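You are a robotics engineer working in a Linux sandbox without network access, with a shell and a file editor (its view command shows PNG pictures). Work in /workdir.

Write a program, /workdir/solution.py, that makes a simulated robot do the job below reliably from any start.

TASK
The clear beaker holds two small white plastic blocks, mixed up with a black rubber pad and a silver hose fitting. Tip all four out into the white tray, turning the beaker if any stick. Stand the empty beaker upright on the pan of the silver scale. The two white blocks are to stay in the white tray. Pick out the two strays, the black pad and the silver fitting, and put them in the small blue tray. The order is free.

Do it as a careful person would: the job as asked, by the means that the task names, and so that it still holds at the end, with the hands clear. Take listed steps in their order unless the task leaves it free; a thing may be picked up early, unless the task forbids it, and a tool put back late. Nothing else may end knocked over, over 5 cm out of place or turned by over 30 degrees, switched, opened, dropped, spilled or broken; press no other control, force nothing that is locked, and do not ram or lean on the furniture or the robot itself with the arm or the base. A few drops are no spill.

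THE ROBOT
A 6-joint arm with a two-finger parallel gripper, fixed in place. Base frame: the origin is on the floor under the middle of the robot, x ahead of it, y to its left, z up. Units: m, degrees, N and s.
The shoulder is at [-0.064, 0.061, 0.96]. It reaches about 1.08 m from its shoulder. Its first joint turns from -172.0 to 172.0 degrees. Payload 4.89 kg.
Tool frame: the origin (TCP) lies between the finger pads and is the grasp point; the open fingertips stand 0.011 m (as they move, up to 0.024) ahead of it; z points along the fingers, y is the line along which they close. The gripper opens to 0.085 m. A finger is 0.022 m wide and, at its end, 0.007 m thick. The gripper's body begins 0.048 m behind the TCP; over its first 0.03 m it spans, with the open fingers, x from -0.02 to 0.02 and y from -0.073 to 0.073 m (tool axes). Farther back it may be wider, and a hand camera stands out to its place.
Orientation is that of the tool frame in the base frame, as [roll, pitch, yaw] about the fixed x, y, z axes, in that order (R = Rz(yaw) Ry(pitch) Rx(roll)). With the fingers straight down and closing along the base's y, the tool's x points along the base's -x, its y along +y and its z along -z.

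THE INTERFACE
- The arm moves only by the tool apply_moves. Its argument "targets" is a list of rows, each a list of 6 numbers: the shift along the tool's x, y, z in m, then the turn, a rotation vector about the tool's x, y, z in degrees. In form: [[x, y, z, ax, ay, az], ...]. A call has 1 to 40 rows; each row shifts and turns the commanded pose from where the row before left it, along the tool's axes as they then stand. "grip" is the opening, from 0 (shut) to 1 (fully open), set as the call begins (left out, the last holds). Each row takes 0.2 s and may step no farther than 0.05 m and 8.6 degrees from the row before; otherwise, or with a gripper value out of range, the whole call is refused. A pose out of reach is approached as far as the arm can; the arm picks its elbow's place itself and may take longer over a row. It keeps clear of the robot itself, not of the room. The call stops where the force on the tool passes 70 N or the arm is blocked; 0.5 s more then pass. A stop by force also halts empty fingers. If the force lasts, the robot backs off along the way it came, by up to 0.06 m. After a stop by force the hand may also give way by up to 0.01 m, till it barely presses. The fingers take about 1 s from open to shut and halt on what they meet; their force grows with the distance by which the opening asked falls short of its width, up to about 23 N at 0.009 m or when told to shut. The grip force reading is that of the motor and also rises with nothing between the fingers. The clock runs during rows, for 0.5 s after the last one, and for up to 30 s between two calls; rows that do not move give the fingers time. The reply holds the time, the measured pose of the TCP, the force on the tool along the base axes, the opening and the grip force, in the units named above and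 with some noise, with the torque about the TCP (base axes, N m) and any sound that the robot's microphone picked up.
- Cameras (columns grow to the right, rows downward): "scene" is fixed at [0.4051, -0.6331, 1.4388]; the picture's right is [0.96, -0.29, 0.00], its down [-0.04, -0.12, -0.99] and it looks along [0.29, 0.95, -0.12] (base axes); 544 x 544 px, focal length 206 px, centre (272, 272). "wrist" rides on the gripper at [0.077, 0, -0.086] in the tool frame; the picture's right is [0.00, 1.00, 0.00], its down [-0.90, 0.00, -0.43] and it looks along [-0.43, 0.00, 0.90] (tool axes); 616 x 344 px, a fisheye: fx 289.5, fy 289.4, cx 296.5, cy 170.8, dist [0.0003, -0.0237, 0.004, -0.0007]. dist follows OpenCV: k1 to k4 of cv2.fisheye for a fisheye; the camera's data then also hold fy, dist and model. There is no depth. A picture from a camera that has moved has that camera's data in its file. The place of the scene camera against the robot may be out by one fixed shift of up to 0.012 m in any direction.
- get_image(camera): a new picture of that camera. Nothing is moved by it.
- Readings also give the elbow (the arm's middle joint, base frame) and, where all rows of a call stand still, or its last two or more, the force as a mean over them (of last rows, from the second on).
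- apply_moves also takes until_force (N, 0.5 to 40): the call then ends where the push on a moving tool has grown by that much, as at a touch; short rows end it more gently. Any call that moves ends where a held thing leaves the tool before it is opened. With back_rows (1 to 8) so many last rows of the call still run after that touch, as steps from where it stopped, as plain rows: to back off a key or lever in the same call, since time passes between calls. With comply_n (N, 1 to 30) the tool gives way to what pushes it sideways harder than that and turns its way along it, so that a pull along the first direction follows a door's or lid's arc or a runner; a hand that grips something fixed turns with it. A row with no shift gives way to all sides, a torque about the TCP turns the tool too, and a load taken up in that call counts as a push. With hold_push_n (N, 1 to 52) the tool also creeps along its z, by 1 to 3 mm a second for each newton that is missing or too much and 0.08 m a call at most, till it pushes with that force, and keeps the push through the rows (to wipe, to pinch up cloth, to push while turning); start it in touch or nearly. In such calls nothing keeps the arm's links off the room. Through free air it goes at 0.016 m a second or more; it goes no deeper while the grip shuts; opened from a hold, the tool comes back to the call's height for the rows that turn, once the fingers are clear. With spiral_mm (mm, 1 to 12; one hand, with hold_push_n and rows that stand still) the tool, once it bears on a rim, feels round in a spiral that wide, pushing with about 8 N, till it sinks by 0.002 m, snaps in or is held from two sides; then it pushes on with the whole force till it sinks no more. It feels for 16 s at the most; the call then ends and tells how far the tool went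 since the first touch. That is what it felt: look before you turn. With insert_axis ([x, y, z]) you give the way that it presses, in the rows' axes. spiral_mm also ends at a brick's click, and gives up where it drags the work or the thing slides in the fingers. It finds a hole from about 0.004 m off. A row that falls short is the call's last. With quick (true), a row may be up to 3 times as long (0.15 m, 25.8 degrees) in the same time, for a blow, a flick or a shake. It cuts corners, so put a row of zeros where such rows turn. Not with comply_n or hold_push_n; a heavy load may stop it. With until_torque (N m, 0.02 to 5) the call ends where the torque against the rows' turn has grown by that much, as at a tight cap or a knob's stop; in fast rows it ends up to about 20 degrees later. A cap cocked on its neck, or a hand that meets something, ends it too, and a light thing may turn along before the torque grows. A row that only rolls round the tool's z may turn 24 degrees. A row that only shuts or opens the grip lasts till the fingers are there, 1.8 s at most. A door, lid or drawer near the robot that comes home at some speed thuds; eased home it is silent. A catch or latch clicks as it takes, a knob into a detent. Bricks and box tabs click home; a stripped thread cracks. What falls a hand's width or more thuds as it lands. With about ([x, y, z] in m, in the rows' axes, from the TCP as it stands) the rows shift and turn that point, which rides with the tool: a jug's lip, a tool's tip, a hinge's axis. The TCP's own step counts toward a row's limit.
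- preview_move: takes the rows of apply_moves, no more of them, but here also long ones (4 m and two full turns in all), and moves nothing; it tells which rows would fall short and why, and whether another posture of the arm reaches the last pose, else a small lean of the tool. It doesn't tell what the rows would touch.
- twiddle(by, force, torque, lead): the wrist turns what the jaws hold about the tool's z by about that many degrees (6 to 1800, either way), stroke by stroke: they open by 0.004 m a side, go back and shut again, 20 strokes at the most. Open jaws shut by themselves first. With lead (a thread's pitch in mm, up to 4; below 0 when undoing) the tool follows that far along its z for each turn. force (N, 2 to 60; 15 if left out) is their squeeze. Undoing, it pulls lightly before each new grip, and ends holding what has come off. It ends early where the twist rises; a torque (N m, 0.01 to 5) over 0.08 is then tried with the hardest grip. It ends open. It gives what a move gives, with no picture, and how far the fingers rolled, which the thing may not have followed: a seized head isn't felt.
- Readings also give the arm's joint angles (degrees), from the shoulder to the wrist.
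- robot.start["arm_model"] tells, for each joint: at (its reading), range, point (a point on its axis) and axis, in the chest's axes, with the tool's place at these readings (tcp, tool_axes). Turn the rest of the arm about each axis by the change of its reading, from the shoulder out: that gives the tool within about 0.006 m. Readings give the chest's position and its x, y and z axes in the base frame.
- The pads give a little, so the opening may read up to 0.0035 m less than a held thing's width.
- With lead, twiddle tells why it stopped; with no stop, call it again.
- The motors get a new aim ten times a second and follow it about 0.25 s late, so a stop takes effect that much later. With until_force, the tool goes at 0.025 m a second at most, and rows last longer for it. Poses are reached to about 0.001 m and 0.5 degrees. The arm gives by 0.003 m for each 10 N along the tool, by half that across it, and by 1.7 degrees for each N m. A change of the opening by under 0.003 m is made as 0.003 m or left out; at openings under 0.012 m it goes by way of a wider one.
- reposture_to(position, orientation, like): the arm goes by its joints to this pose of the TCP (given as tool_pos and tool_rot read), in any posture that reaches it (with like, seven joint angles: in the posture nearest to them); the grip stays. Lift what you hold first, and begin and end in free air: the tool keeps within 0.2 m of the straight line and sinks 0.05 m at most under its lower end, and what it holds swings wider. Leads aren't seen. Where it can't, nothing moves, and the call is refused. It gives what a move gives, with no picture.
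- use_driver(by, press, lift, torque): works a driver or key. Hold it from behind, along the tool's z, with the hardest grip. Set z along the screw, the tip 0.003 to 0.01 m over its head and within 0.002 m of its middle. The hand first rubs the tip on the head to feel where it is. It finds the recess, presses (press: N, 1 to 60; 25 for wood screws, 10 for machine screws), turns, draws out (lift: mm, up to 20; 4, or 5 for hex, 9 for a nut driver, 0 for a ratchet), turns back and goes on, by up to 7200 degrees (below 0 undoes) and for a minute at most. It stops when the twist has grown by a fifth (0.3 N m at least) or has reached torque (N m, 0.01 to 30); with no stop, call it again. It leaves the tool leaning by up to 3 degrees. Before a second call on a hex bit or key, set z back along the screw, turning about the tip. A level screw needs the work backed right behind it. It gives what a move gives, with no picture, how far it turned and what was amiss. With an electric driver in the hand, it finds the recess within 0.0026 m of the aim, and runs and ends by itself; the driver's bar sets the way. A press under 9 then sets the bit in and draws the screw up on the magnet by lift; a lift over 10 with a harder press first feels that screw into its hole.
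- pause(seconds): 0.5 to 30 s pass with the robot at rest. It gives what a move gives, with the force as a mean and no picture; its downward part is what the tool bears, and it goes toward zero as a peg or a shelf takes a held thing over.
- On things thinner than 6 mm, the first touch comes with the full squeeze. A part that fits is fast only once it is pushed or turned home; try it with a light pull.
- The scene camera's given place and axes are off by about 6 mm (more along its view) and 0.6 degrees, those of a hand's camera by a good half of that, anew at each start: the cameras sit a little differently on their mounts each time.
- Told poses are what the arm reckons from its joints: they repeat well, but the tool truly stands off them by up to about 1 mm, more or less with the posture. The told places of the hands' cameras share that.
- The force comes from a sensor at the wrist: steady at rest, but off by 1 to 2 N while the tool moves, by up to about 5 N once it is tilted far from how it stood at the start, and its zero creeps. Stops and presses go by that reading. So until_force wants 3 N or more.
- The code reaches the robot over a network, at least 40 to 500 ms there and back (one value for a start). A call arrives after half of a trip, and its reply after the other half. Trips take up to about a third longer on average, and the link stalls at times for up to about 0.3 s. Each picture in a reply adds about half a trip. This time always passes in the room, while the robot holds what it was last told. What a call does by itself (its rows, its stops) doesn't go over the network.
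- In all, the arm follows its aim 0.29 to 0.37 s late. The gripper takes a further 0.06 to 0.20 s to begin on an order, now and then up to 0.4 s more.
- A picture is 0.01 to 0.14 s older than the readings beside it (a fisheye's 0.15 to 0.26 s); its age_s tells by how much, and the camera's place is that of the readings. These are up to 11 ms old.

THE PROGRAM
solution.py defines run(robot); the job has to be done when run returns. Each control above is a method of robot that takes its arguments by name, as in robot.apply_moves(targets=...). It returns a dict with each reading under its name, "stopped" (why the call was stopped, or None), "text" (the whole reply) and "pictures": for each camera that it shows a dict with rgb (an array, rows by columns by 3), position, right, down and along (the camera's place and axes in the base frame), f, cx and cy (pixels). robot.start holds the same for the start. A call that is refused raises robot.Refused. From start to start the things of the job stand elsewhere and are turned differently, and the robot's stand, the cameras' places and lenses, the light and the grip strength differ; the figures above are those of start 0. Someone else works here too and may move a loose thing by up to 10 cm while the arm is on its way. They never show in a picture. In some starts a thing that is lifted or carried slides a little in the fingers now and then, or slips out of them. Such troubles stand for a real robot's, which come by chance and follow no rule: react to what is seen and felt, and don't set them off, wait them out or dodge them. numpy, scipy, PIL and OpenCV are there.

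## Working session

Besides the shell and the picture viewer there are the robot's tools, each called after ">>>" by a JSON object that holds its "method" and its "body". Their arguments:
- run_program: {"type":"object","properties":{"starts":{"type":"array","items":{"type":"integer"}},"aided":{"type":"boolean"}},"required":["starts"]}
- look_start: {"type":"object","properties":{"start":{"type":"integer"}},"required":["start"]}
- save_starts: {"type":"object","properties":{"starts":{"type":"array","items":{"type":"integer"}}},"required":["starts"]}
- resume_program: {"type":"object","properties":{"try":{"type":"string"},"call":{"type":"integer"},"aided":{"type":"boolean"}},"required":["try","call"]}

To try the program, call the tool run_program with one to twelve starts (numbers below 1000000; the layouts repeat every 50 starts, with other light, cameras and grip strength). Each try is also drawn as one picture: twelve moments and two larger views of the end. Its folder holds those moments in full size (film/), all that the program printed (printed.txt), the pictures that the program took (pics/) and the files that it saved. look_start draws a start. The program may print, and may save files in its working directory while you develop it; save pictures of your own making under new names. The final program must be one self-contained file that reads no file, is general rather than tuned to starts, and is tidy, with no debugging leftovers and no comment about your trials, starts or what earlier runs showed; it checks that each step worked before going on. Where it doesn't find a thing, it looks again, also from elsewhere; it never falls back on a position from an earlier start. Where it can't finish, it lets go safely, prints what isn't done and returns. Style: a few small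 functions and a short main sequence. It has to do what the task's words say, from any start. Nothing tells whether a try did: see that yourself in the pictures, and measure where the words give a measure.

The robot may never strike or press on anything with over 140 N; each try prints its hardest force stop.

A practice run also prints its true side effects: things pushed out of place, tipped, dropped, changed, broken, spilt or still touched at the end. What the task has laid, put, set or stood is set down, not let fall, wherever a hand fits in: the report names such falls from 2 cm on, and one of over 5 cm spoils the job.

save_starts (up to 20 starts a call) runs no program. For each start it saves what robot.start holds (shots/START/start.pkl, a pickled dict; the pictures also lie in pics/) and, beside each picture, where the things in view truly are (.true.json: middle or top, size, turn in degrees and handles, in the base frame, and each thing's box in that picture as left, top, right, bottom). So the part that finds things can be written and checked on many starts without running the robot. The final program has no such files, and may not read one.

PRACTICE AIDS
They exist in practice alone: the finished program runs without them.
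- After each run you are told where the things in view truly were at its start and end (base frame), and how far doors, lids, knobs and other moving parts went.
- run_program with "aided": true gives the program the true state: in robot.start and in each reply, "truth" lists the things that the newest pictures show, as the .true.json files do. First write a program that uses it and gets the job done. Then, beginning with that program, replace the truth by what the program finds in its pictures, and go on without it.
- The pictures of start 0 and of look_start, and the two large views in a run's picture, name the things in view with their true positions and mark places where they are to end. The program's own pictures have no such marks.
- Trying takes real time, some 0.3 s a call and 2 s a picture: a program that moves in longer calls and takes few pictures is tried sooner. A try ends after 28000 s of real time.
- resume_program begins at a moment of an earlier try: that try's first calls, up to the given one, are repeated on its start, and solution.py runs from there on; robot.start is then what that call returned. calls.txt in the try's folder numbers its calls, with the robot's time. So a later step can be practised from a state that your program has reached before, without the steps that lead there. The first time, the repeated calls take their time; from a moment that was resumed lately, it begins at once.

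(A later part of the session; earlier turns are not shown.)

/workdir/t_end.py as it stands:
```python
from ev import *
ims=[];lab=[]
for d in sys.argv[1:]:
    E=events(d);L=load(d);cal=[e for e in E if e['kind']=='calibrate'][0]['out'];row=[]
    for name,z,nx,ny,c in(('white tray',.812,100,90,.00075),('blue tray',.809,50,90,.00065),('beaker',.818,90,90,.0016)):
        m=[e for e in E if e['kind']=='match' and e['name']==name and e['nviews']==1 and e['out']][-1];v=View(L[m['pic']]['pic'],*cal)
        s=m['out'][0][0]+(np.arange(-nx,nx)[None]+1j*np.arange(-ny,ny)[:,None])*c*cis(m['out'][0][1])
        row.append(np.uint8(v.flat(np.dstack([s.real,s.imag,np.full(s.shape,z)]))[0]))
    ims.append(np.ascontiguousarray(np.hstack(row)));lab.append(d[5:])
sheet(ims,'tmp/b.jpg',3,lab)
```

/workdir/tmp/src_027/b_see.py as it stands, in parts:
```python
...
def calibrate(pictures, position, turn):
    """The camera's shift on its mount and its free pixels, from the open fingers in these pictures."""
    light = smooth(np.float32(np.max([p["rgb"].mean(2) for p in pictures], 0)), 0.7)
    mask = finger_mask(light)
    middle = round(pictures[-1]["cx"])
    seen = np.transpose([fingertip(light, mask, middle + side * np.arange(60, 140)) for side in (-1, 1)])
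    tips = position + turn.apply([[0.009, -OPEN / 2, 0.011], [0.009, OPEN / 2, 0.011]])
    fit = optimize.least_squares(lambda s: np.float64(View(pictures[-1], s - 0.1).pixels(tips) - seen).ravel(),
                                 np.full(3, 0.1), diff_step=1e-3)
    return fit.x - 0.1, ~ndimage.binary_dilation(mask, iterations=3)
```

>>> {"method": "run_program", "body": {"starts": [123,124,125,126,127,128,129,130,131,132,133,135]}}

```text
start 123: the program ran to its end; ended at 319 s after 136 calls; force stops 0; side effects: none; picture: runs/031_start123/film.png
truly, at the start (base frame, m): lab beaker middle [0.677, 0.2, 0.847], turned 22.0 degrees; weighing tray middle [0.824, 0.081, 0.817], turned -53.0 degrees; bench scale pan top [0.612, 0.513, 0.818], turned -45.0 degrees; weighing tray top [0.824, 0.081, 0.804], turned -53.0 degrees; spacer tray middle [0.984, -0.051, 0.807], turned -16.0 degrees; bench scale tare button middle [0.578, 0.401, 0.819], slid to -0.0 (shut 0.0, open 0.002)
truly, at the end (base frame, m): lab beaker middle [0.61, 0.51, 0.865], turned 43.0 degrees; weighing tray middle [0.824, 0.081, 0.817], turned -53.0 degrees; bench scale pan top [0.612, 0.513, 0.818], turned -45.0 degrees; weighing tray top [0.824, 0.081, 0.804], turned -53.0 degrees; guide block middle [0.838, 0.1, 0.809], turned 141.0 degrees; spare clamp pad middle [0.98, -0.074, 0.809], turned -16.0 degrees; spacer tray middle [0.984, -0.051, 0.807], turned -16.0 degrees; hose fitting middle [0.992, -0.03, 0.811], turned -173.0 degrees; bench scale middle [0.6, 0.501, 0.809], turned -45.0 degrees; printer switch middle [0.779, 0.375, 0.895], turned to 60.0 degrees (shut 0.0, open 60.0); bench scale tare button middle [0.578, 0.401, 0.819], slid to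 -0.0 (shut 0.0, open 0.002); alcohol dispenser dish middle [0.757, 0.728, 0.882], slid to -0.0 (shut 0.0, open 0.012); print button middle [0.814, 0.329, 0.89], slid to -0.0 (shut 0.0, open 0.004); antistatic brush middle [0.819, 0.593, 0.817], turned -145.0 degrees; alcohol dispenser middle [0.757, 0.728, 0.84], turned 135.0 degrees; label roll middle [0.861, 0.415, 0.833], turned 135.0 degrees
truly, parts that move: bench scale tare button slides from 0 (shut) to 2 (open) mm: -0 at the start, -0 to -0 on the way, -0 at the end; emergency stop button slides from 0 (shut) to 8 (open) mm: 0 at the start, 0 to 0 on the way, 0 at the end; start button slides from 0 (shut) to 4 (open) mm: -0 at the start, -0 to -0 on the way, -0 at the end; reset button slides from 0 (shut) to 4 (open) mm: -0 at the start, -0 to -0 on the way, -0 at the end; mode dial turns from 0 (shut) to 120 (open) degrees: 0 at the start, 0 to 0 on the way, 0 at the end; tester power switch turns from 0 (shut) to 60 (open) degrees: 60 at the start, 60 to 60 on the way, 60 at the end; print button slides from 0 (shut) to 4 (open) mm: -0 at the start, -0 to -0 on the way, -0 at the end; alcohol dispenser dish slides from 0 (shut) to 12 (open) mm: -0 at the start, -0 to -0 on the way, -0 at the end

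start 124: the program ran to its end; ended at 394 s after 170 calls; force stops 0; side effects: none; picture: runs/031_start124/film.png
truly, at the start (base frame, m): lab beaker middle [0.547, 0.397, 0.847], turned 70.0 degrees; weighing tray middle [0.672, 0.16, 0.817], turned -23.0 degrees; bench scale pan top [0.438, 0.763, 0.818], turned -45.0 degrees; weighing tray top [0.672, 0.16, 0.804], turned -23.0 degrees; spacer tray middle [0.906, 0.083, 0.807], turned 66.0 degrees
truly, at the end (base frame, m): lab beaker middle [0.442, 0.763, 0.865], turned 94.0 degrees; weighing tray middle [0.672, 0.16, 0.817], turned -23.0 degrees; bench scale pan top [0.438, 0.763, 0.818], turned -45.0 degrees; weighing tray top [0.672, 0.16, 0.804], turned -23.0 degrees; spacer tray middle [0.906, 0.083, 0.807], turned 66.0 degrees; bench scale middle [0.425, 0.75, 0.809], turned -45.0 degrees; printer switch middle [0.602, 0.623, 0.895], turned to 60.0 degrees (shut 0.0, open 60.0); bench scale tare button middle [0.403, 0.651, 0.819], slid to -0.0 (shut 0.0, open 0.002); alcohol dispenser dish middle [0.58, 0.976, 0.882], slid to -0.0 (shut 0.0, open 0.012); antistatic brush middle [0.644, 0.842, 0.817], turned -145.0 degrees; print button middle [0.637, 0.576, 0.89], slid to -0.0 (shut 0.0, open 0.004); alcohol dispenser middle [0.58, 0.976, 0.84], turned 135.0 degrees; label roll middle [0.684, 0.663, 0.833], turned 135.0 degrees; tester power switch middle [0.694, 0.479, 0.864], turned to 60.0 degrees (shut 0.0, open 60.0)
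truly, parts that move: start button slides from 0 (shut) to 4 (open) mm: -0 at the start, -0 to -0 on the way, -0 at the end; emergency stop button slides from 0 (shut) to 8 (open) mm: 0 at the start, 0 to 0 on the way, 0 at the end; reset button slides from 0 (shut) to 4 (open) mm: -0 at the start, -0 to -0 on the way, -0 at the end; mode dial turns from 0 (shut) to 120 (open) degrees: 0 at the start, 0 to 0 on the way, 0 at the end; outer toggle clamp turns from 0 (shut) to 58 (open) degrees: -0 at the start, -0 to -0 on the way, -0 at the end; printer switch turns from 0 (shut) to 60 (open) degrees: 60 at the start, 60 to 60 on the way, 60 at the end; print button slides from 0 (shut) to 4 (open) mm: -0 at the start, -0 to -0 on the way, -0 at the end; alcohol dispenser dish slides from 0 (shut) to 12 (open) mm: -0 at the start, -0 to -0 on the way, -0 at the end
trouble: the beaker is off the middle of the pan

start 125: the program ran to its end; ended at 370 s after 134 calls; force stops 0; side effects: none; picture: runs/031_start125/film.png
truly, at the start (base frame, m): lab beaker middle [0.526, 0.252, 0.847], turned -160.0 degrees; weighing tray middle [0.749, 0.118, 0.817], turned 70.0 degrees; bench scale pan top [0.658, 0.629, 0.818], turned -45.0 degrees; weighing tray top [0.749, 0.118, 0.804], turned 70.0 degrees; guide block middle [0.534, 0.236, 0.809], turned -160.0 degrees; spacer tray middle [0.941, -0.005, 0.807], turned -102.0 degrees
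truly, at the end (base frame, m): lab beaker middle [0.653, 0.622, 0.865], turned -128.0 degrees; weighing tray middle [0.749, 0.118, 0.817], turned 70.0 degrees; bench scale pan top [0.658, 0.629, 0.818], turned -45.0 degrees; weighing tray top [0.749, 0.118, 0.804], turned 70.0 degrees; guide block middle [0.729, 0.153, 0.809], turned 179.0 degrees; spacer tray middle [0.941, -0.006, 0.807], turned -102.0 degrees; bench scale middle [0.645, 0.617, 0.809], turned -45.0 degrees; alcohol dispenser dish middle [0.757, 0.799, 0.882], slid to -0.0 (shut 0.0, open 0.012); printer switch middle [0.779, 0.446, 0.895], turned to 60.0 degrees (shut 0.0, open 60.0); bench scale tare button middle [0.623, 0.517, 0.819], slid to -0.0 (shut 0.0, open 0.002); alcohol dispenser middle [0.757, 0.799, 0.84], turned 135.0 degrees; print button middle [0.814, 0.4, 0.89], slid to -0.0 (shut 0.0, open 0.004); antistatic brush middle [0.864, 0.709, 0.817], turned -145.0 degrees; label roll middle [0.861, 0.486, 0.833], turned 135.0 degrees
truly, parts that move: start button slides from 0 (shut) to 4 (open) mm: -0 at the start, -0 to -0 on the way, -0 at the end; reset button slides from 0 (shut) to 4 (open) mm: -0 at the start, -0 to -0 on the way, -0 at the end; emergency stop button slides from 0 (shut) to 8 (open) mm: 0 at the start, 0 to 0 on the way, 0 at the end; mode dial turns from 0 (shut) to 120 (open) degrees: 0 at the start, 0 to 0 on the way, 0 at the end; tester power switch turns from 0 (shut) to 60 (open) degrees: 60 at the start, 60 to 60 on the way, 60 at the end; print button slides from 0 (shut) to 4 (open) mm: -0 at the start, -0 to -0 on the way, -0 at the end; alcohol dispenser dish slides from 0 (shut) to 12 (open) mm: -0 at the start, -0 to -0 on the way, -0 at the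 end; bench scale tare button slides from 0 (shut) to 2 (open) mm: -0 at the start, -0 to -0 on the way, -0 at the end

start 126: the program ran to its end; ended at 385 s after 147 calls; force stops 0; side effects: none; picture: runs/031_start126/film.png
truly, at the start (base frame, m): lab beaker middle [0.446, 0.308, 0.847], turned -65.0 degrees; weighing tray middle [0.813, 0.151, 0.817], turned -47.0 degrees; bench scale pan top [0.634, 0.608, 0.818], turned -45.0 degrees; weighing tray top [0.813, 0.151, 0.804], turned -47.0 degrees; guide block middle [0.46, 0.318, 0.809], turned -65.0 degrees; spare clamp pad middle [0.468, 0.302, 0.819], turned -65.0 degrees; spacer tray middle [1.003, -0.075, 0.807], turned 176.0 degrees
truly, at the end (base frame, m): lab beaker middle [0.631, 0.607, 0.865], turned -34.0 degrees; weighing tray middle [0.813, 0.153, 0.817], turned -47.0 degrees; bench scale pan top [0.634, 0.608, 0.818], turned -45.0 degrees; guide block middle [0.856, 0.13, 0.813], turned -63.0 degrees; weighing tray top [0.813, 0.153, 0.804], turned -47.0 degrees; guide block middle [0.825, 0.166, 0.813], turned 116.0 degrees; spacer tray middle [1.001, -0.077, 0.807], turned 176.0 degrees; bench scale middle [0.621, 0.595, 0.809], turned -45.0 degrees; alcohol dispenser dish middle [0.792, 0.764, 0.882], slid to -0.0 (shut 0.0, open 0.012); bench scale tare button middle [0.599, 0.496, 0.819], slid to -0.0 (shut 0.0, open 0.002); printer switch middle [0.814, 0.411, 0.895], turned to 60.0 degrees (shut 0.0, open 60.0); alcohol dispenser middle [0.792, 0.764, 0.84], turned 135.0 degrees; antistatic brush middle [0.84, 0.687, 0.817], turned -145.0 degrees; print button middle [0.849, 0.364, 0.89], slid to -0.0 (shut 0.0, open 0.004); label roll middle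 [0.896, 0.45, 0.833], turned 135.0 degrees
truly, parts that move: emergency stop button slides from 0 (shut) to 8 (open) mm: 0 at the start, 0 to 0 on the way, 0 at the end; tester power switch turns from 0 (shut) to 60 (open) degrees: 60 at the start, 60 to 60 on the way, 60 at the end; start button slides from 0 (shut) to 4 (open) mm: -0 at the start, -0 to -0 on the way, -0 at the end; reset button slides from 0 (shut) to 4 (open) mm: -0 at the start, -0 to -0 on the way, -0 at the end; mode dial turns from 0 (shut) to 120 (open) degrees: 0 at the start, 0 to 0 on the way, 0 at the end; alcohol dispenser dish slides from 0 (shut) to 12 (open) mm: -0 at the start, -0 to -0 on the way, -0 at the end; bench scale tare button slides from 0 (shut) to 2 (open) mm: -0 at the start, -0 to -0 on the way, -0 at the end; printer switch turns from 0 (shut) to 60 (open) degrees: 60 at the start, 60 to 60 on the way, 60 at the end

start 127: the program ran to its end; ended at 359 s after 133 calls; force stops 0; side effects: none; picture: runs/031_start127/film.png
truly, at the start (base frame, m): lab beaker middle [0.595, 0.099, 0.847], turned -90.0 degrees; weighing tray middle [0.73, 0.004, 0.817], turned -75.0 degrees; bench scale pan top [0.56, 0.54, 0.818], turned -45.0 degrees; weighing tray top [0.73, 0.004, 0.804], turned -75.0 degrees; guide block middle [0.612, 0.101, 0.809], turned -90.0 degrees; spare clamp pad middle [0.612, 0.084, 0.819], turned -90.0 degrees; spacer tray middle [0.938, -0.17, 0.807], turned -109.0 degrees; printer switch middle [0.672, 0.411, 0.895], turned to 60.0 degrees (shut 0.0, open 60.0); tester power switch middle [0.765, 0.267, 0.864], turned to 60.0 degrees (shut 0.0, open 60.0); bench scale tare button middle [0.525, 0.428, 0.819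], slid to -0.0 (shut 0.0, open 0.002); mode dial middle [0.813, 0.219, 0.864], turned to 0.0 degrees (shut 0.0, open 120.0); reset button middle [0.849, 0.148, 0.86], slid to -0.0 (shut 0.0, open 0.004); label roll middle [0.754, 0.45, 0.833], turned 135.0 degrees; bench scale middle [0.547, 0.528, 0.809], turned -45.0 degrees
truly, at the end (base frame, m): lab beaker middle [0.56, 0.538, 0.865], turned -44.0 degrees; weighing tray middle [0.73, 0.004, 0.817], turned -75.0 degrees; bench scale pan top [0.56, 0.54, 0.818], turned -45.0 degrees; guide block middle [0.697, 0.033, 0.809], turned -151.0 degrees; weighing tray top [0.73, 0.004, 0.804], turned -75.0 degrees; guide block middle [0.726, 0.024, 0.813], turned -55.0 degrees; spacer tray middle [0.936, -0.174, 0.807], turned -109.0 degrees; printer switch middle [0.672, 0.411, 0.895], turned to 60.0 degrees (shut 0.0, open 60.0); bench scale middle [0.547, 0.528, 0.809], turned -45.0 degrees; bench scale tare button middle [0.525, 0.428, 0.819], slid to -0.0 (shut 0.0, open 0.002); alcohol dispenser dish middle [0.651, 0.764, 0.882], slid to -0.0 (shut 0.0, open 0.012); print button middle [0.708, 0.364, 0.89], slid to -0.0 (shut 0.0, open 0.004); label roll middle [0.754, 0.45, 0.833], turned 135.0 degrees; antistatic brush middle [0.767, 0.619, 0.817], turned -145.0 degrees; alcohol dispenser middle [0.651, 0.764, 0.84], turned 135.0 degrees; tester power switch middle [0.765, 0.267, 0.864], turned to 60.0 degrees (shut 0.0, open 60.0)
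truly, parts that move: printer switch turns from 0 (shut) to 60 (open) degrees: 60 at the start, 60 to 60 on the way, 60 at the end; tester power switch turns from 0 (shut) to 60 (open) degrees: 60 at the start, 60 to 60 on the way, 60 at the end; bench scale tare button slides from 0 (shut) to 2 (open) mm: -0 at the start, -0 to -0 on the way, -0 at the end; mode dial turns from 0 (shut) to 120 (open) degrees: 0 at the start, 0 to 0 on the way, 0 at the end; reset button slides from 0 (shut) to 4 (open) mm: -0 at the start, -0 to -0 on the way, -0 at the end; print button slides from 0 (shut) to 4 (open) mm: -0 at the start, -0 to -0 on the way, -0 at the end; emergency stop button slides from 0 (shut) to 8 (open) mm: 0 at the start, 0 to 0 on the way, 0 at the end; start button slides from 0 (shut) to 4 (open) mm: -0 at the start, -0 to -0 on the way, -0 at the end

start 128: the program ran to its end; ended at 330 s after 136 calls; force stops 0; side effects: none; picture: runs/031_start128/film.png
truly, at the start (base frame, m): lab beaker middle [0.695, 0.249, 0.847], turned -98.0 degrees; weighing tray middle [0.779, 0.037, 0.817], turned -148.0 degrees; bench scale pan top [0.561, 0.603, 0.818], turned -45.0 degrees; weighing tray top [0.779, 0.037, 0.804], turned -148.0 degrees; spacer tray middle [0.902, -0.152, 0.807], turned 63.0 degrees; bench scale tare button middle [0.526, 0.491, 0.819], slid to -0.0 (shut 0.0, open 0.002); bench scale middle [0.548, 0.59, 0.809], turned -45.0 degrees
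truly, at the end (base frame, m): lab beaker middle [0.56, 0.599, 0.865], turned -70.0 degrees; weighing tray middle [0.779, 0.037, 0.817], turned -148.0 degrees; bench scale pan top [0.561, 0.603, 0.818], turned -45.0 degrees; weighing tray top [0.779, 0.037, 0.804], turned -148.0 degrees; spacer tray middle [0.901, -0.156, 0.807], turned 64.0 degrees; bench scale middle [0.548, 0.59, 0.809], turned -45.0 degrees; printer switch middle [0.743, 0.482, 0.895], turned to 60.0 degrees (shut 0.0, open 60.0); bench scale tare button middle [0.526, 0.491, 0.819], slid to -0.0 (shut 0.0, open 0.002); alcohol dispenser dish middle [0.721, 0.834, 0.882], slid to -0.0 (shut 0.0, open 0.012); antistatic brush middle [0.767, 0.682, 0.817], turned -145.0 degrees; print button middle [0.779, 0.435, 0.89], slid to -0.0 (shut 0.0, open 0.004); alcohol dispenser middle [0.721, 0.834, 0.84], turned 135.0 degrees; label roll middle [0.825, 0.521, 0.833], turned 135.0 degrees; tester power switch middle [0.836, 0.338, 0.864], turned to 60.0 degrees (shut 0.0, open 60.0)
truly, parts that move: bench scale tare button slides from 0 (shut) to 2 (open) mm: -0 at the start, -0 to -0 on the way, -0 at the end; emergency stop button slides from 0 (shut) to 8 (open) mm: 0 at the start, 0 to 0 on the way, 0 at the end; start button slides from 0 (shut) to 4 (open) mm: -0 at the start, -0 to -0 on the way, -0 at the end; reset button slides from 0 (shut) to 4 (open) mm: -0 at the start, -0 to -0 on the way, -0 at the end; alcohol dispenser dish slides from 0 (shut) to 12 (open) mm: -0 at the start, -0 to -0 on the way, -0 at the end; printer switch turns from 0 (shut) to 60 (open) degrees: 60 at the start, 60 to 60 on the way, 60 at the end; print button slides from 0 (shut) to 4 (open) mm: -0 at the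 start, -0 to -0 on the way, -0 at the end; tester power switch turns from 0 (shut) to 60 (open) degrees: 60 at the start, 60 to 60 on the way, 60 at the end

start 129: the program ran to its end; ended at 443 s after 219 calls; force stops 0; side effects: none; picture: runs/031_start129/film.png
truly, at the start (base frame, m): lab beaker middle [0.577, 0.062, 0.847], turned -65.0 degrees; weighing tray middle [0.782, -0.048, 0.817], turned -76.0 degrees; bench scale pan top [0.615, 0.485, 0.818], turned -45.0 degrees; weighing tray top [0.782, -0.048, 0.804], turned -76.0 degrees; guide block middle [0.591, 0.071, 0.809], turned -65.0 degrees; spare clamp pad middle [0.599, 0.056, 0.819], turned -65.0 degrees; spacer tray middle [0.979, -0.216, 0.807], turned 66.0 degrees; hose fitting middle [0.576, 0.046, 0.815], turned -65.0 degrees; printer switch middle [0.708, 0.375, 0.895], turned to 60.0 degrees (shut 0.0, open 60.0); bench scale tare button middle [0.581, 0.373, 0.819], slid to -0.0 (shut 0.0, open 0.002); tester power switch middle [0.8, 0.232, 0.864], turned to 60.0 degrees (shut 0.0, open 60.0); mode dial middle [0.849, 0.184, 0.864], turned to 0.0 degrees (shut 0.0, open 120.0)
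truly, at the end (base frame, m): lab beaker middle [0.61, 0.486, 0.865], turned -26.0 degrees; weighing tray middle [0.782, -0.048, 0.817], turned -76.0 degrees; bench scale pan top [0.615, 0.485, 0.818], turned -45.0 degrees; guide block middle [0.827, -0.061, 0.809], turned 144.0 degrees; weighing tray top [0.782, -0.048, 0.804], turned -76.0 degrees; guide block middle [0.8, -0.075, 0.813], turned 28.0 degrees; spacer tray middle [0.976, -0.222, 0.807], turned 68.0 degrees; printer switch middle [0.708, 0.375, 0.895], turned to 60.0 degrees (shut 0.0, open 60.0); bench scale middle [0.602, 0.472, 0.809], turned -45.0 degrees; print button middle [0.743, 0.329, 0.89], slid to -0.0 (shut 0.0, open 0.004); bench scale tare button middle [0.581, 0.373, 0.819], slid to -0.0 (shut 0.0, open 0.002); alcohol dispenser dish middle [0.686, 0.728, 0.882], slid to -0.0 (shut 0.0, open 0.012); label roll middle [0.79, 0.415, 0.833], turned 135.0 degrees; antistatic brush middle [0.822, 0.564, 0.817], turned -145.0 degrees; alcohol dispenser middle [0.686, 0.728, 0.84], turned 135.0 degrees; tester power switch middle [0.8, 0.232, 0.864], turned to 60.0 degrees (shut 0.0, open 60.0)
truly, parts that move: printer switch turns from 0 (shut) to 60 (open) degrees: 60 at the start, 60 to 60 on the way, 60 at the end; bench scale tare button slides from 0 (shut) to 2 (open) mm: -0 at the start, -0 to -0 on the way, -0 at the end; tester power switch turns from 0 (shut) to 60 (open) degrees: 60 at the start, 60 to 60 on the way, 60 at the end; mode dial turns from 0 (shut) to 120 (open) degrees: 0 at the start, 0 to 0 on the way, 0 at the end; print button slides from 0 (shut) to 4 (open) mm: -0 at the start, -0 to -0 on the way, -0 at the end; start button slides from 0 (shut) to 4 (open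) mm: -0 at the start, -0 to -0 on the way, -0 at the end; reset button slides from 0 (shut) to 4 (open) mm: -0 at the start, -0 to -0 on the way, -0 at the end; emergency stop button slides from 0 (shut) to 8 (open) mm: 0 at the start, 0 to 0 on the way, 0 at the end
trouble: stopped in row 11: the held thing left the tool; the commanded pose is now the measured on
trouble: stopped in row 9: the held thing left the tool; the commanded pose is now the measured one
trouble: the beaker is not where it was

start 130: the program ran to its end; ended at 358 s after 133 calls; force stops 0; side effects: none; picture: runs/031_start130/film.png
truly, at the start (base frame, m): lab beaker middle [0.568, 0.201, 0.847], turned -81.0 degrees; weighing tray middle [0.689, 0.012, 0.817], turned -19.0 degrees; bench scale pan top [0.571, 0.53, 0.818], turned -45.0 degrees; guide block middle [0.561, 0.211, 0.809], turned -81.0 degrees; weighing tray top [0.689, 0.012, 0.804], turned -19.0 degrees; guide block middle [0.585, 0.206, 0.809], turned -81.0 degrees; spare clamp pad middle [0.587, 0.189, 0.819], turned -81.0 degrees; spacer tray middle [1.044, -0.327, 0.807], turned -148.0 degrees; hose fitting middle [0.562, 0.186, 0.815], turned -81.0 degrees; printer switch middle [0.743, 0.34, 0.895], turned to 60.0 degrees (shut 0.0, open 60.0); print button middle [0.779, 0.293, 0.89], slid to -0.0 (shut 0.0, open 0.004); bench scale tare button middle [0.536, 0.417, 0.819], slid to -0.0 (shut 0.0, open 0.002); tester power switch middle [0.836, 0.197, 0.864], turned to 60.0 degrees (shut 0.0, open 60.0)
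truly, at the end (base frame, m): lab beaker middle [0.569, 0.526, 0.865], turned -46.0 degrees; weighing tray middle [0.69, 0.012, 0.817], turned -19.0 degrees; bench scale pan top [0.571, 0.53, 0.818], turned -45.0 degrees; guide block middle [0.663, 0.049, 0.809], turned 101.0 degrees; weighing tray top [0.69, 0.012, 0.804], turned -19.0 degrees; guide block middle [0.699, -0.024, 0.809], turned -20.0 degrees; spacer tray middle [1.041, -0.325, 0.807], turned -149.0 degrees; bench scale middle [0.558, 0.517, 0.809], turned -45.0 degrees; alcohol dispenser dish middle [0.721, 0.693, 0.882], slid to -0.0 (shut 0.0, open 0.012); bench scale tare button middle [0.536, 0.417, 0.819], slid to -0.0 (shut 0.0, open 0.002); printer switch middle [0.743, 0.34, 0.895], turned to 60.0 degrees (shut 0.0, open 60.0); alcohol dispenser middle [0.721, 0.693, 0.84], turned 135.0 degrees; antistatic brush middle [0.777, 0.609, 0.817], turned -145.0 degrees; print button middle [0.779, 0.293, 0.89], slid to -0.0 (shut 0.0, open 0.004); label roll middle [0.825, 0.38, 0.833], turned 135.0 degrees
truly, parts that move: printer switch turns from 0 (shut) to 60 (open) degrees: 60 at the start, 60 to 60 on the way, 60 at the end; print button slides from 0 (shut) to 4 (open) mm: -0 at the start, -0 to -0 on the way, -0 at the end; bench scale tare button slides from 0 (shut) to 2 (open) mm: -0 at the start, -0 to -0 on the way, -0 at the end; tester power switch turns from 0 (shut) to 60 (open) degrees: 60 at the start, 60 to 60 on the way, 60 at the end; start button slides from 0 (shut) to 4 (open) mm: -0 at the start, -0 to -0 on the way, -0 at the end; reset button slides from 0 (shut) to 4 (open) mm: -0 at the start, -0 to -0 on the way, -0 at the end; emergency stop button slides from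 0 (shut) to 8 (open) mm: 0 at the start, 0 to 0 on the way, 0 at the end; alcohol dispenser dish slides from 0 (shut) to 12 (open) mm: -0 at the start, -0 to -0 on the way, -0 at the end

start 131: the program ran to its end; ended at 377 s after 145 calls; force stops 0; side effects: none; picture: runs/031_start131/film.png
truly, at the start (base frame, m): lab beaker middle [0.639, 0.18, 0.847], turned -72.0 degrees; weighing tray middle [0.675, -0.011, 0.817], turned -132.0 degrees; bench scale pan top [0.569, 0.531, 0.818], turned -45.0 degrees; weighing tray top [0.675, -0.011, 0.804], turned -132.0 degrees; spacer tray middle [0.881, -0.191, 0.807], turned 53.0 degrees; reset button middle [0.919, 0.078, 0.86], slid to -0.0 (shut 0.0, open 0.004); tester power switch middle [0.836, 0.197, 0.864], turned to 60.0 degrees (shut 0.0, open 60.0); mode dial middle [0.884, 0.148, 0.864], turned to 0.0 degrees (shut 0.0, open 120.0)
truly, at the end (base frame, m): lab beaker middle [0.569, 0.528, 0.865], turned -42.0 degrees; weighing tray middle [0.68, -0.008, 0.817], turned -131.0 degrees; bench scale pan top [0.569, 0.531, 0.818], turned -45.0 degrees; guide block middle [0.708, -0.021, 0.812], turned 57.0 degrees; weighing tray top [0.68, -0.008, 0.804], turned -131.0 degrees; guide block middle [0.689, -0.013, 0.809], turned 6.0 degrees; spacer tray middle [0.874, -0.194, 0.807], turned 56.0 degrees; hose fitting middle [0.86, -0.179, 0.811], turned 89.0 degrees; bench scale middle [0.556, 0.518, 0.809], turned -45.0 degrees; alcohol dispenser dish middle [0.721, 0.693, 0.882], slid to -0.0 (shut 0.0, open 0.012); bench scale tare button middle [0.535, 0.419, 0.819], slid to -0.0 (shut 0.0, open 0.002); printer switch middle [0.743, 0.34, 0.895], turned to 60.0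 degrees (shut 0.0, open 60.0); alcohol dispenser middle [0.721, 0.693, 0.84], turned 135.0 degrees; antistatic brush middle [0.776, 0.61, 0.817], turned -145.0 degrees; print button middle [0.779, 0.293, 0.89], slid to -0.0 (shut 0.0, open 0.004); label roll middle [0.825, 0.38, 0.833], turned 135.0 degrees
truly, parts that move: reset button slides from 0 (shut) to 4 (open) mm: -0 at the start, -0 to -0 on the way, -0 at the end; tester power switch turns from 0 (shut) to 60 (open) degrees: 60 at the start, 60 to 60 on the way, 60 at the end; mode dial turns from 0 (shut) to 120 (open) degrees: 0 at the start, 0 to 0 on the way, 0 at the end; printer switch turns from 0 (shut) to 60 (open) degrees: 60 at the start, 60 to 60 on the way, 60 at the end; bench scale tare button slides from 0 (shut) to 2 (open) mm: -0 at the start, -0 to -0 on the way, -0 at the end; emergency stop button slides from 0 (shut) to 8 (open) mm: 0 at the start, 0 to 0 on the way, 0 at the end; start button slides from 0 (shut) to 4 (open) mm: -0 at the start, -0 to -0 on the way, -0 at the end; alcohol dispenser dish slides from 0 (shut) to 12 (open) mm: -0 at the start, -0 to -0 on the way, -0 at the end

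start 132: the program ran to its end; ended at 394 s after 155 calls; force stops 0; side effects: none; picture: runs/031_start132/film.png
truly, at the start (base frame, m): lab beaker middle [0.528, 0.145, 0.847], turned -131.0 degrees; weighing tray middle [0.648, 0.049, 0.817], turned -62.0 degrees; bench scale pan top [0.508, 0.663, 0.818], turned -45.0 degrees; guide block middle [0.531, 0.157, 0.809], turned -131.0 degrees; weighing tray top [0.648, 0.049, 0.804], turned -62.0 degrees; guide block middle [0.542, 0.136, 0.809], turned -131.0 degrees; spacer tray middle [0.894, -0.102, 0.807], turned -15.0 degrees
truly, at the end (base frame, m): lab beaker middle [0.507, 0.662, 0.865], turned -68.0 degrees; weighing tray middle [0.649, 0.048, 0.817], turned -62.0 degrees; bench scale pan top [0.508, 0.663, 0.818], turned -45.0 degrees; guide block middle [0.669, 0.024, 0.809], turned 55.0 degrees; weighing tray top [0.649, 0.048, 0.804], turned -62.0 degrees; guide block middle [0.611, 0.029, 0.809], turned -42.0 degrees; spare clamp pad middle [0.876, -0.132, 0.809], turned -110.0 degrees; spacer tray middle [0.894, -0.102, 0.807], turned -15.0 degrees; hose fitting middle [0.906, -0.079, 0.815], turned -123.0 degrees; plug-in relay middle [0.955, 0.113, 0.81], turned 135.0 degrees; relay tray middle [0.983, 0.106, 0.809], turned 135.0 degrees; plug-in relay middle [1.011, 0.099, 0.81], turned 135.0 degrees; empty-socket board middle [1.103, -0.014, 0.81], turned 135.0 degrees; start button middle [0.819, 0.249, 0.86], slid to -0.0 (shut 0.0, open 0.004); rework tray middle [1.146, -0.057, 0.811], turned 135.0 degrees; empty-socket board middle [1.188, -0.099, 0.81], turned 133.0 degrees
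truly, parts that move: printer switch turns from 0 (shut) to 60 (open) degrees: 60 at the start, 60 to 60 on the way, 60 at the end; emergency stop button slides from 0 (shut) to 8 (open) mm: 0 at the start, 0 to 0 on the way, 0 at the end; start button slides from 0 (shut) to 4 (open) mm: -0 at the start, -0 to -0 on the way, -0 at the end; reset button slides from 0 (shut) to 4 (open) mm: -0 at the start, -0 to -0 on the way, -0 at the end; alcohol dispenser dish slides from 0 (shut) to 12 (open) mm: -0 at the start, -0 to -0 on the way, -0 at the end; tester power switch turns from 0 (shut) to 60 (open) degrees: 60 at the start, 60 to 60 on the way, 60 at the end; bench scale tare button slides from 0 (shut) to 2 (open) mm: -0 at the start, -0 to -0 on the way, -0 at the end; print button slides from 0 (shut) to 4 (open) mm: -0 at the start, -0 to -0 on the way, -0 at the end
trouble: a stray shows neither in a tray nor on the bench
Stopped, because a stray shows neither in a tray nor on the bench. Not done: move the strays to the blue tray; leave just the two blocks in the white tray; leave the beaker on the pan

start 133: the program ran to its end; ended at 339 s after 134 calls; force stops 0; side effects: none; picture: runs/031_start133/film.png
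truly, at the start (base frame, m): lab beaker middle [0.475, 0.332, 0.847], turned -21.0 degrees; weighing tray middle [0.751, 0.062, 0.817], turned 71.0 degrees; bench scale pan top [0.576, 0.548, 0.818], turned -45.0 degrees; guide block middle [0.462, 0.33, 0.809], turned -21.0 degrees; weighing tray top [0.751, 0.062, 0.804], turned 71.0 degrees; guide block middle [0.479, 0.348, 0.809], turned -21.0 degrees; spacer tray middle [0.966, 0.006, 0.807], turned 16.0 degrees; hose fitting middle [0.485, 0.319, 0.815], turned -21.0 degrees
truly, at the end (base frame, m): lab beaker middle [0.573, 0.543, 0.865], turned 3.0 degrees; weighing tray middle [0.751, 0.062, 0.817], turned 72.0 degrees; bench scale pan top [0.576, 0.548, 0.818], turned -45.0 degrees; guide block middle [0.731, 0.118, 0.812], turned 69.0 degrees; weighing tray top [0.751, 0.062, 0.804], turned 72.0 degrees; guide block middle [0.809, 0.098, 0.809], turned 144.0 degrees; spacer tray middle [0.964, 0.009, 0.807], turned 15.0 degrees; hose fitting middle [0.962, 0.029, 0.811], turned 11.0 degrees; bench scale middle [0.564, 0.535, 0.809], turned -45.0 degrees; printer switch middle [0.779, 0.446, 0.895], turned to 60.0 degrees (shut 0.0, open 60.0); bench scale tare button middle [0.542, 0.436, 0.819], slid to -0.0 (shut 0.0, open 0.002); antistatic brush middle [0.783, 0.627, 0.817], turned -145.0 degrees; print button middle [0.814, 0.4, 0.89], slid to -0.0 (shut 0.0, open 0.004); alcohol dispenser dish middle [0.757, 0.799, 0.882], slid to -0.0 (shut 0.0, open 0.012); label roll middle [0.861, 0.486, 0.833], turned 135.0 degrees; alcohol dispenser middle [0.757, 0.799, 0.84], turned 135.0 degrees
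truly, parts that move: bench scale tare button slides from 0 (shut) to 2 (open) mm: -0 at the start, -0 to -0 on the way, -0 at the end; reset button slides from 0 (shut) to 4 (open) mm: -0 at the start, -0 to -0 on the way, -0 at the end; emergency stop button slides from 0 (shut) to 8 (open) mm: 0 at the start, 0 to 0 on the way, 0 at the end; mode dial turns from 0 (shut) to 120 (open) degrees: 0 at the start, 0 to 0 on the way, 0 at the end; tester power switch turns from 0 (shut) to 60 (open) degrees: 60 at the start, 60 to 60 on the way, 60 at the end; print button slides from 0 (shut) to 4 (open) mm: -0 at the start, -0 to -0 on the way, -0 at the end; start button slides from 0 (shut) to 4 (open) mm: -0 at the start, -0 to -0 on the way, -0 at the end; printer switch turns from 0 (shut) to 60 (open) degrees: 60 at the start, 60 to 60 on the way, 60 at the end

start 135: the program ran to its end; ended at 329 s after 136 calls; force stops 0; side effects: none; picture: runs/031_start135/film.png
truly, at the start (base frame, m): lab beaker middle [0.584, 0.128, 0.847], turned -51.0 degrees; weighing tray middle [0.737, 0.059, 0.817], turned -45.0 degrees; bench scale pan top [0.581, 0.59, 0.818], turned -45.0 degrees; weighing tray top [0.737, 0.059, 0.804], turned -45.0 degrees; spacer tray middle [0.996, -0.274, 0.807], turned -44.0 degrees
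truly, at the end (base frame, m): lab beaker middle [0.582, 0.584, 0.865], turned -2.0 degrees; weighing tray middle [0.737, 0.059, 0.817], turned -45.0 degrees; bench scale pan top [0.581, 0.59, 0.818], turned -45.0 degrees; guide block middle [0.752, 0.045, 0.812], turned 172.0 degrees; weighing tray top [0.737, 0.059, 0.804], turned -45.0 degrees; guide block middle [0.733, 0.12, 0.809], turned -54.0 degrees; spacer tray middle [0.996, -0.274, 0.807], turned -44.0 degrees; bench scale middle [0.568, 0.578, 0.809], turned -45.0 degrees; alcohol dispenser dish middle [0.721, 0.764, 0.882], slid to -0.0 (shut 0.0, open 0.012); bench scale tare button middle [0.546, 0.478, 0.819], slid to -0.0 (shut 0.0, open 0.002); printer switch middle [0.743, 0.411, 0.895], turned to 60.0 degrees (shut 0.0, open 60.0); alcohol dispenser middle [0.721, 0.764, 0.84], turned 135.0 degrees; antistatic brush middle [0.787, 0.67, 0.817], turned -145.0 degrees; print button middle [0.779, 0.364, 0.89], slid to -0.0 (shut 0.0, open 0.004); label roll middle [0.825, 0.45, 0.833], turned 135.0 degrees
truly, parts that move: bench scale tare button slides from 0 (shut) to 2 (open) mm: -0 at the start, -0 to -0 on the way, -0 at the end; start button slides from 0 (shut) to 4 (open) mm: -0 at the start, -0 to -0 on the way, -0 at the end; reset button slides from 0 (shut) to 4 (open) mm: -0 at the start, -0 to -0 on the way, -0 at the end; alcohol dispenser dish slides from 0 (shut) to 12 (open) mm: -0 at the start, -0 to -0 on the way, -0 at the end; printer switch turns from 0 (shut) to 60 (open) degrees: 60 at the start, 60 to 60 on the way, 60 at the end; print button slides from 0 (shut) to 4 (open) mm: -0 at the start, -0 to -0 on the way, -0 at the end; tester power switch turns from 0 (shut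) to 60 (open) degrees: 60 at the start, 60 to 60 on the way, 60 at the end; mode dial turns from 0 (shut) to 120 (open) degrees: 0 at the start, 0 to 0 on the way, 0 at the end
```

```bash
cd /workdir; python t_end.py runs/031_* && python ev.py x runs/031_start132 runs/031_start129 runs/031_start124 | grep -v "^$" | grep -v "^  parts pic[0-9]* block[0-9]*:[0-9.]* block[0-9]*:[0-9.]*;$" | sed -E -e 's/np.float64//g; s/np.complex128//g; s/stopped in row [0-9]*: the force on the tool changed by as much/touch/g; s/(\.[0-9]{3})[0-9]+/\1/g; s/; the commanded pose is now the measured one//g; s/parts pic[0-9]+ [^;]*;//' | grep -v "^ *$" | cut -c1-230
```

```text
== runs/031_start132
  plan_pour -68;  shows_through_beaker True;   #62 t168 attempts/weigh/stand_beaker/feel/follow {'until_force': 4} z0.884 w70.3 f[-1.5  2.6  0.7] touch 
  is_on_pan True;
    pick fitting merit5.1 w17 o26 15.5;  covered_in [];  covered_in [];
    pick pad merit2.1 w30 o39 30.4;  covered_in [];   #119 t309 sort_strays/move_to_blue/set_down/feel/follow {'until_force': 4} z0.850 w30.4 f[0.5 0.9 0.7] touch 
  covered_in [212];
    find_lost Trouble a stray shows neither in a tray nor on the bench;  trouble a stray shows neither in a tray nor on the bench;
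== runs/031_start129
  take_beaker Trouble stopped in row 11: the held thing left the tool;   #42 t101 attempts/pour/take_beaker/go/follow {} z0.967 w36.5 f[ 0.4 -3.3 -4.1] stopped in row 11: the held thing left the tool; the command
  trouble stopped in row 11: the held thing left the tool;   #55 t125 attempts/pour/past_beaker/locate/look/travel/go/follow {} z1.043 w8.3 f[ 0.1 -0.4 -0.5] stopped in row 9: the held thing left the tool; the commande
  trouble stopped in row 9: the held thing left the tool;  take_beaker Trouble the beaker is not where it was;  trouble the beaker is not where it was;  plan_pour -74;  shows_through_beaker True;   #147 t289 attempts/weigh/stand_b
  is_on_pan True;
    pick pad merit4.4 w14 o23 14.1;  covered_in [];   #176 t362 sort_strays/move_to_blue/set_down/feel/follow {'until_force': 4} z0.830 w14.1 f[ 0.8 -0.8 -0.9] touch 
  covered_in [231];
    pick fitting merit2.8 w22 o31 23.2;  covered_in [220];   #197 t408 sort_strays/move_to_blue/set_down/feel/follow {'until_force': 4} z0.834 w23.2 f[ 0.3 -0.2 -1. ] touch 
  covered_in [223, 305];
    is_on_pan True;
== runs/031_start124
  plan_pour -68;  shows_through_beaker True;   #62 t163 attempts/weigh/stand_beaker/feel/follow {'until_force': 4} z0.887 w67.6 f[ 0.9 -1.3  1. ] touch 
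  is_on_pan False;  trouble the beaker is off the middle of the pan;  is_on_pan False;   #99 t237 attempts/weigh/stand_beaker/feel/follow {'until_force': 4} z0.887 w67.6 f[ 0.7 -1.1  1.4] touch 
  is_on_pan True;
    pick pad merit4.7 w14 o23 14.1;  covered_in [];  covered_in [210];
    pick fitting merit2.2 w15 o21 16.0;  covered_in [206];  covered_in [207, 291];
    is_on_pan True;
```

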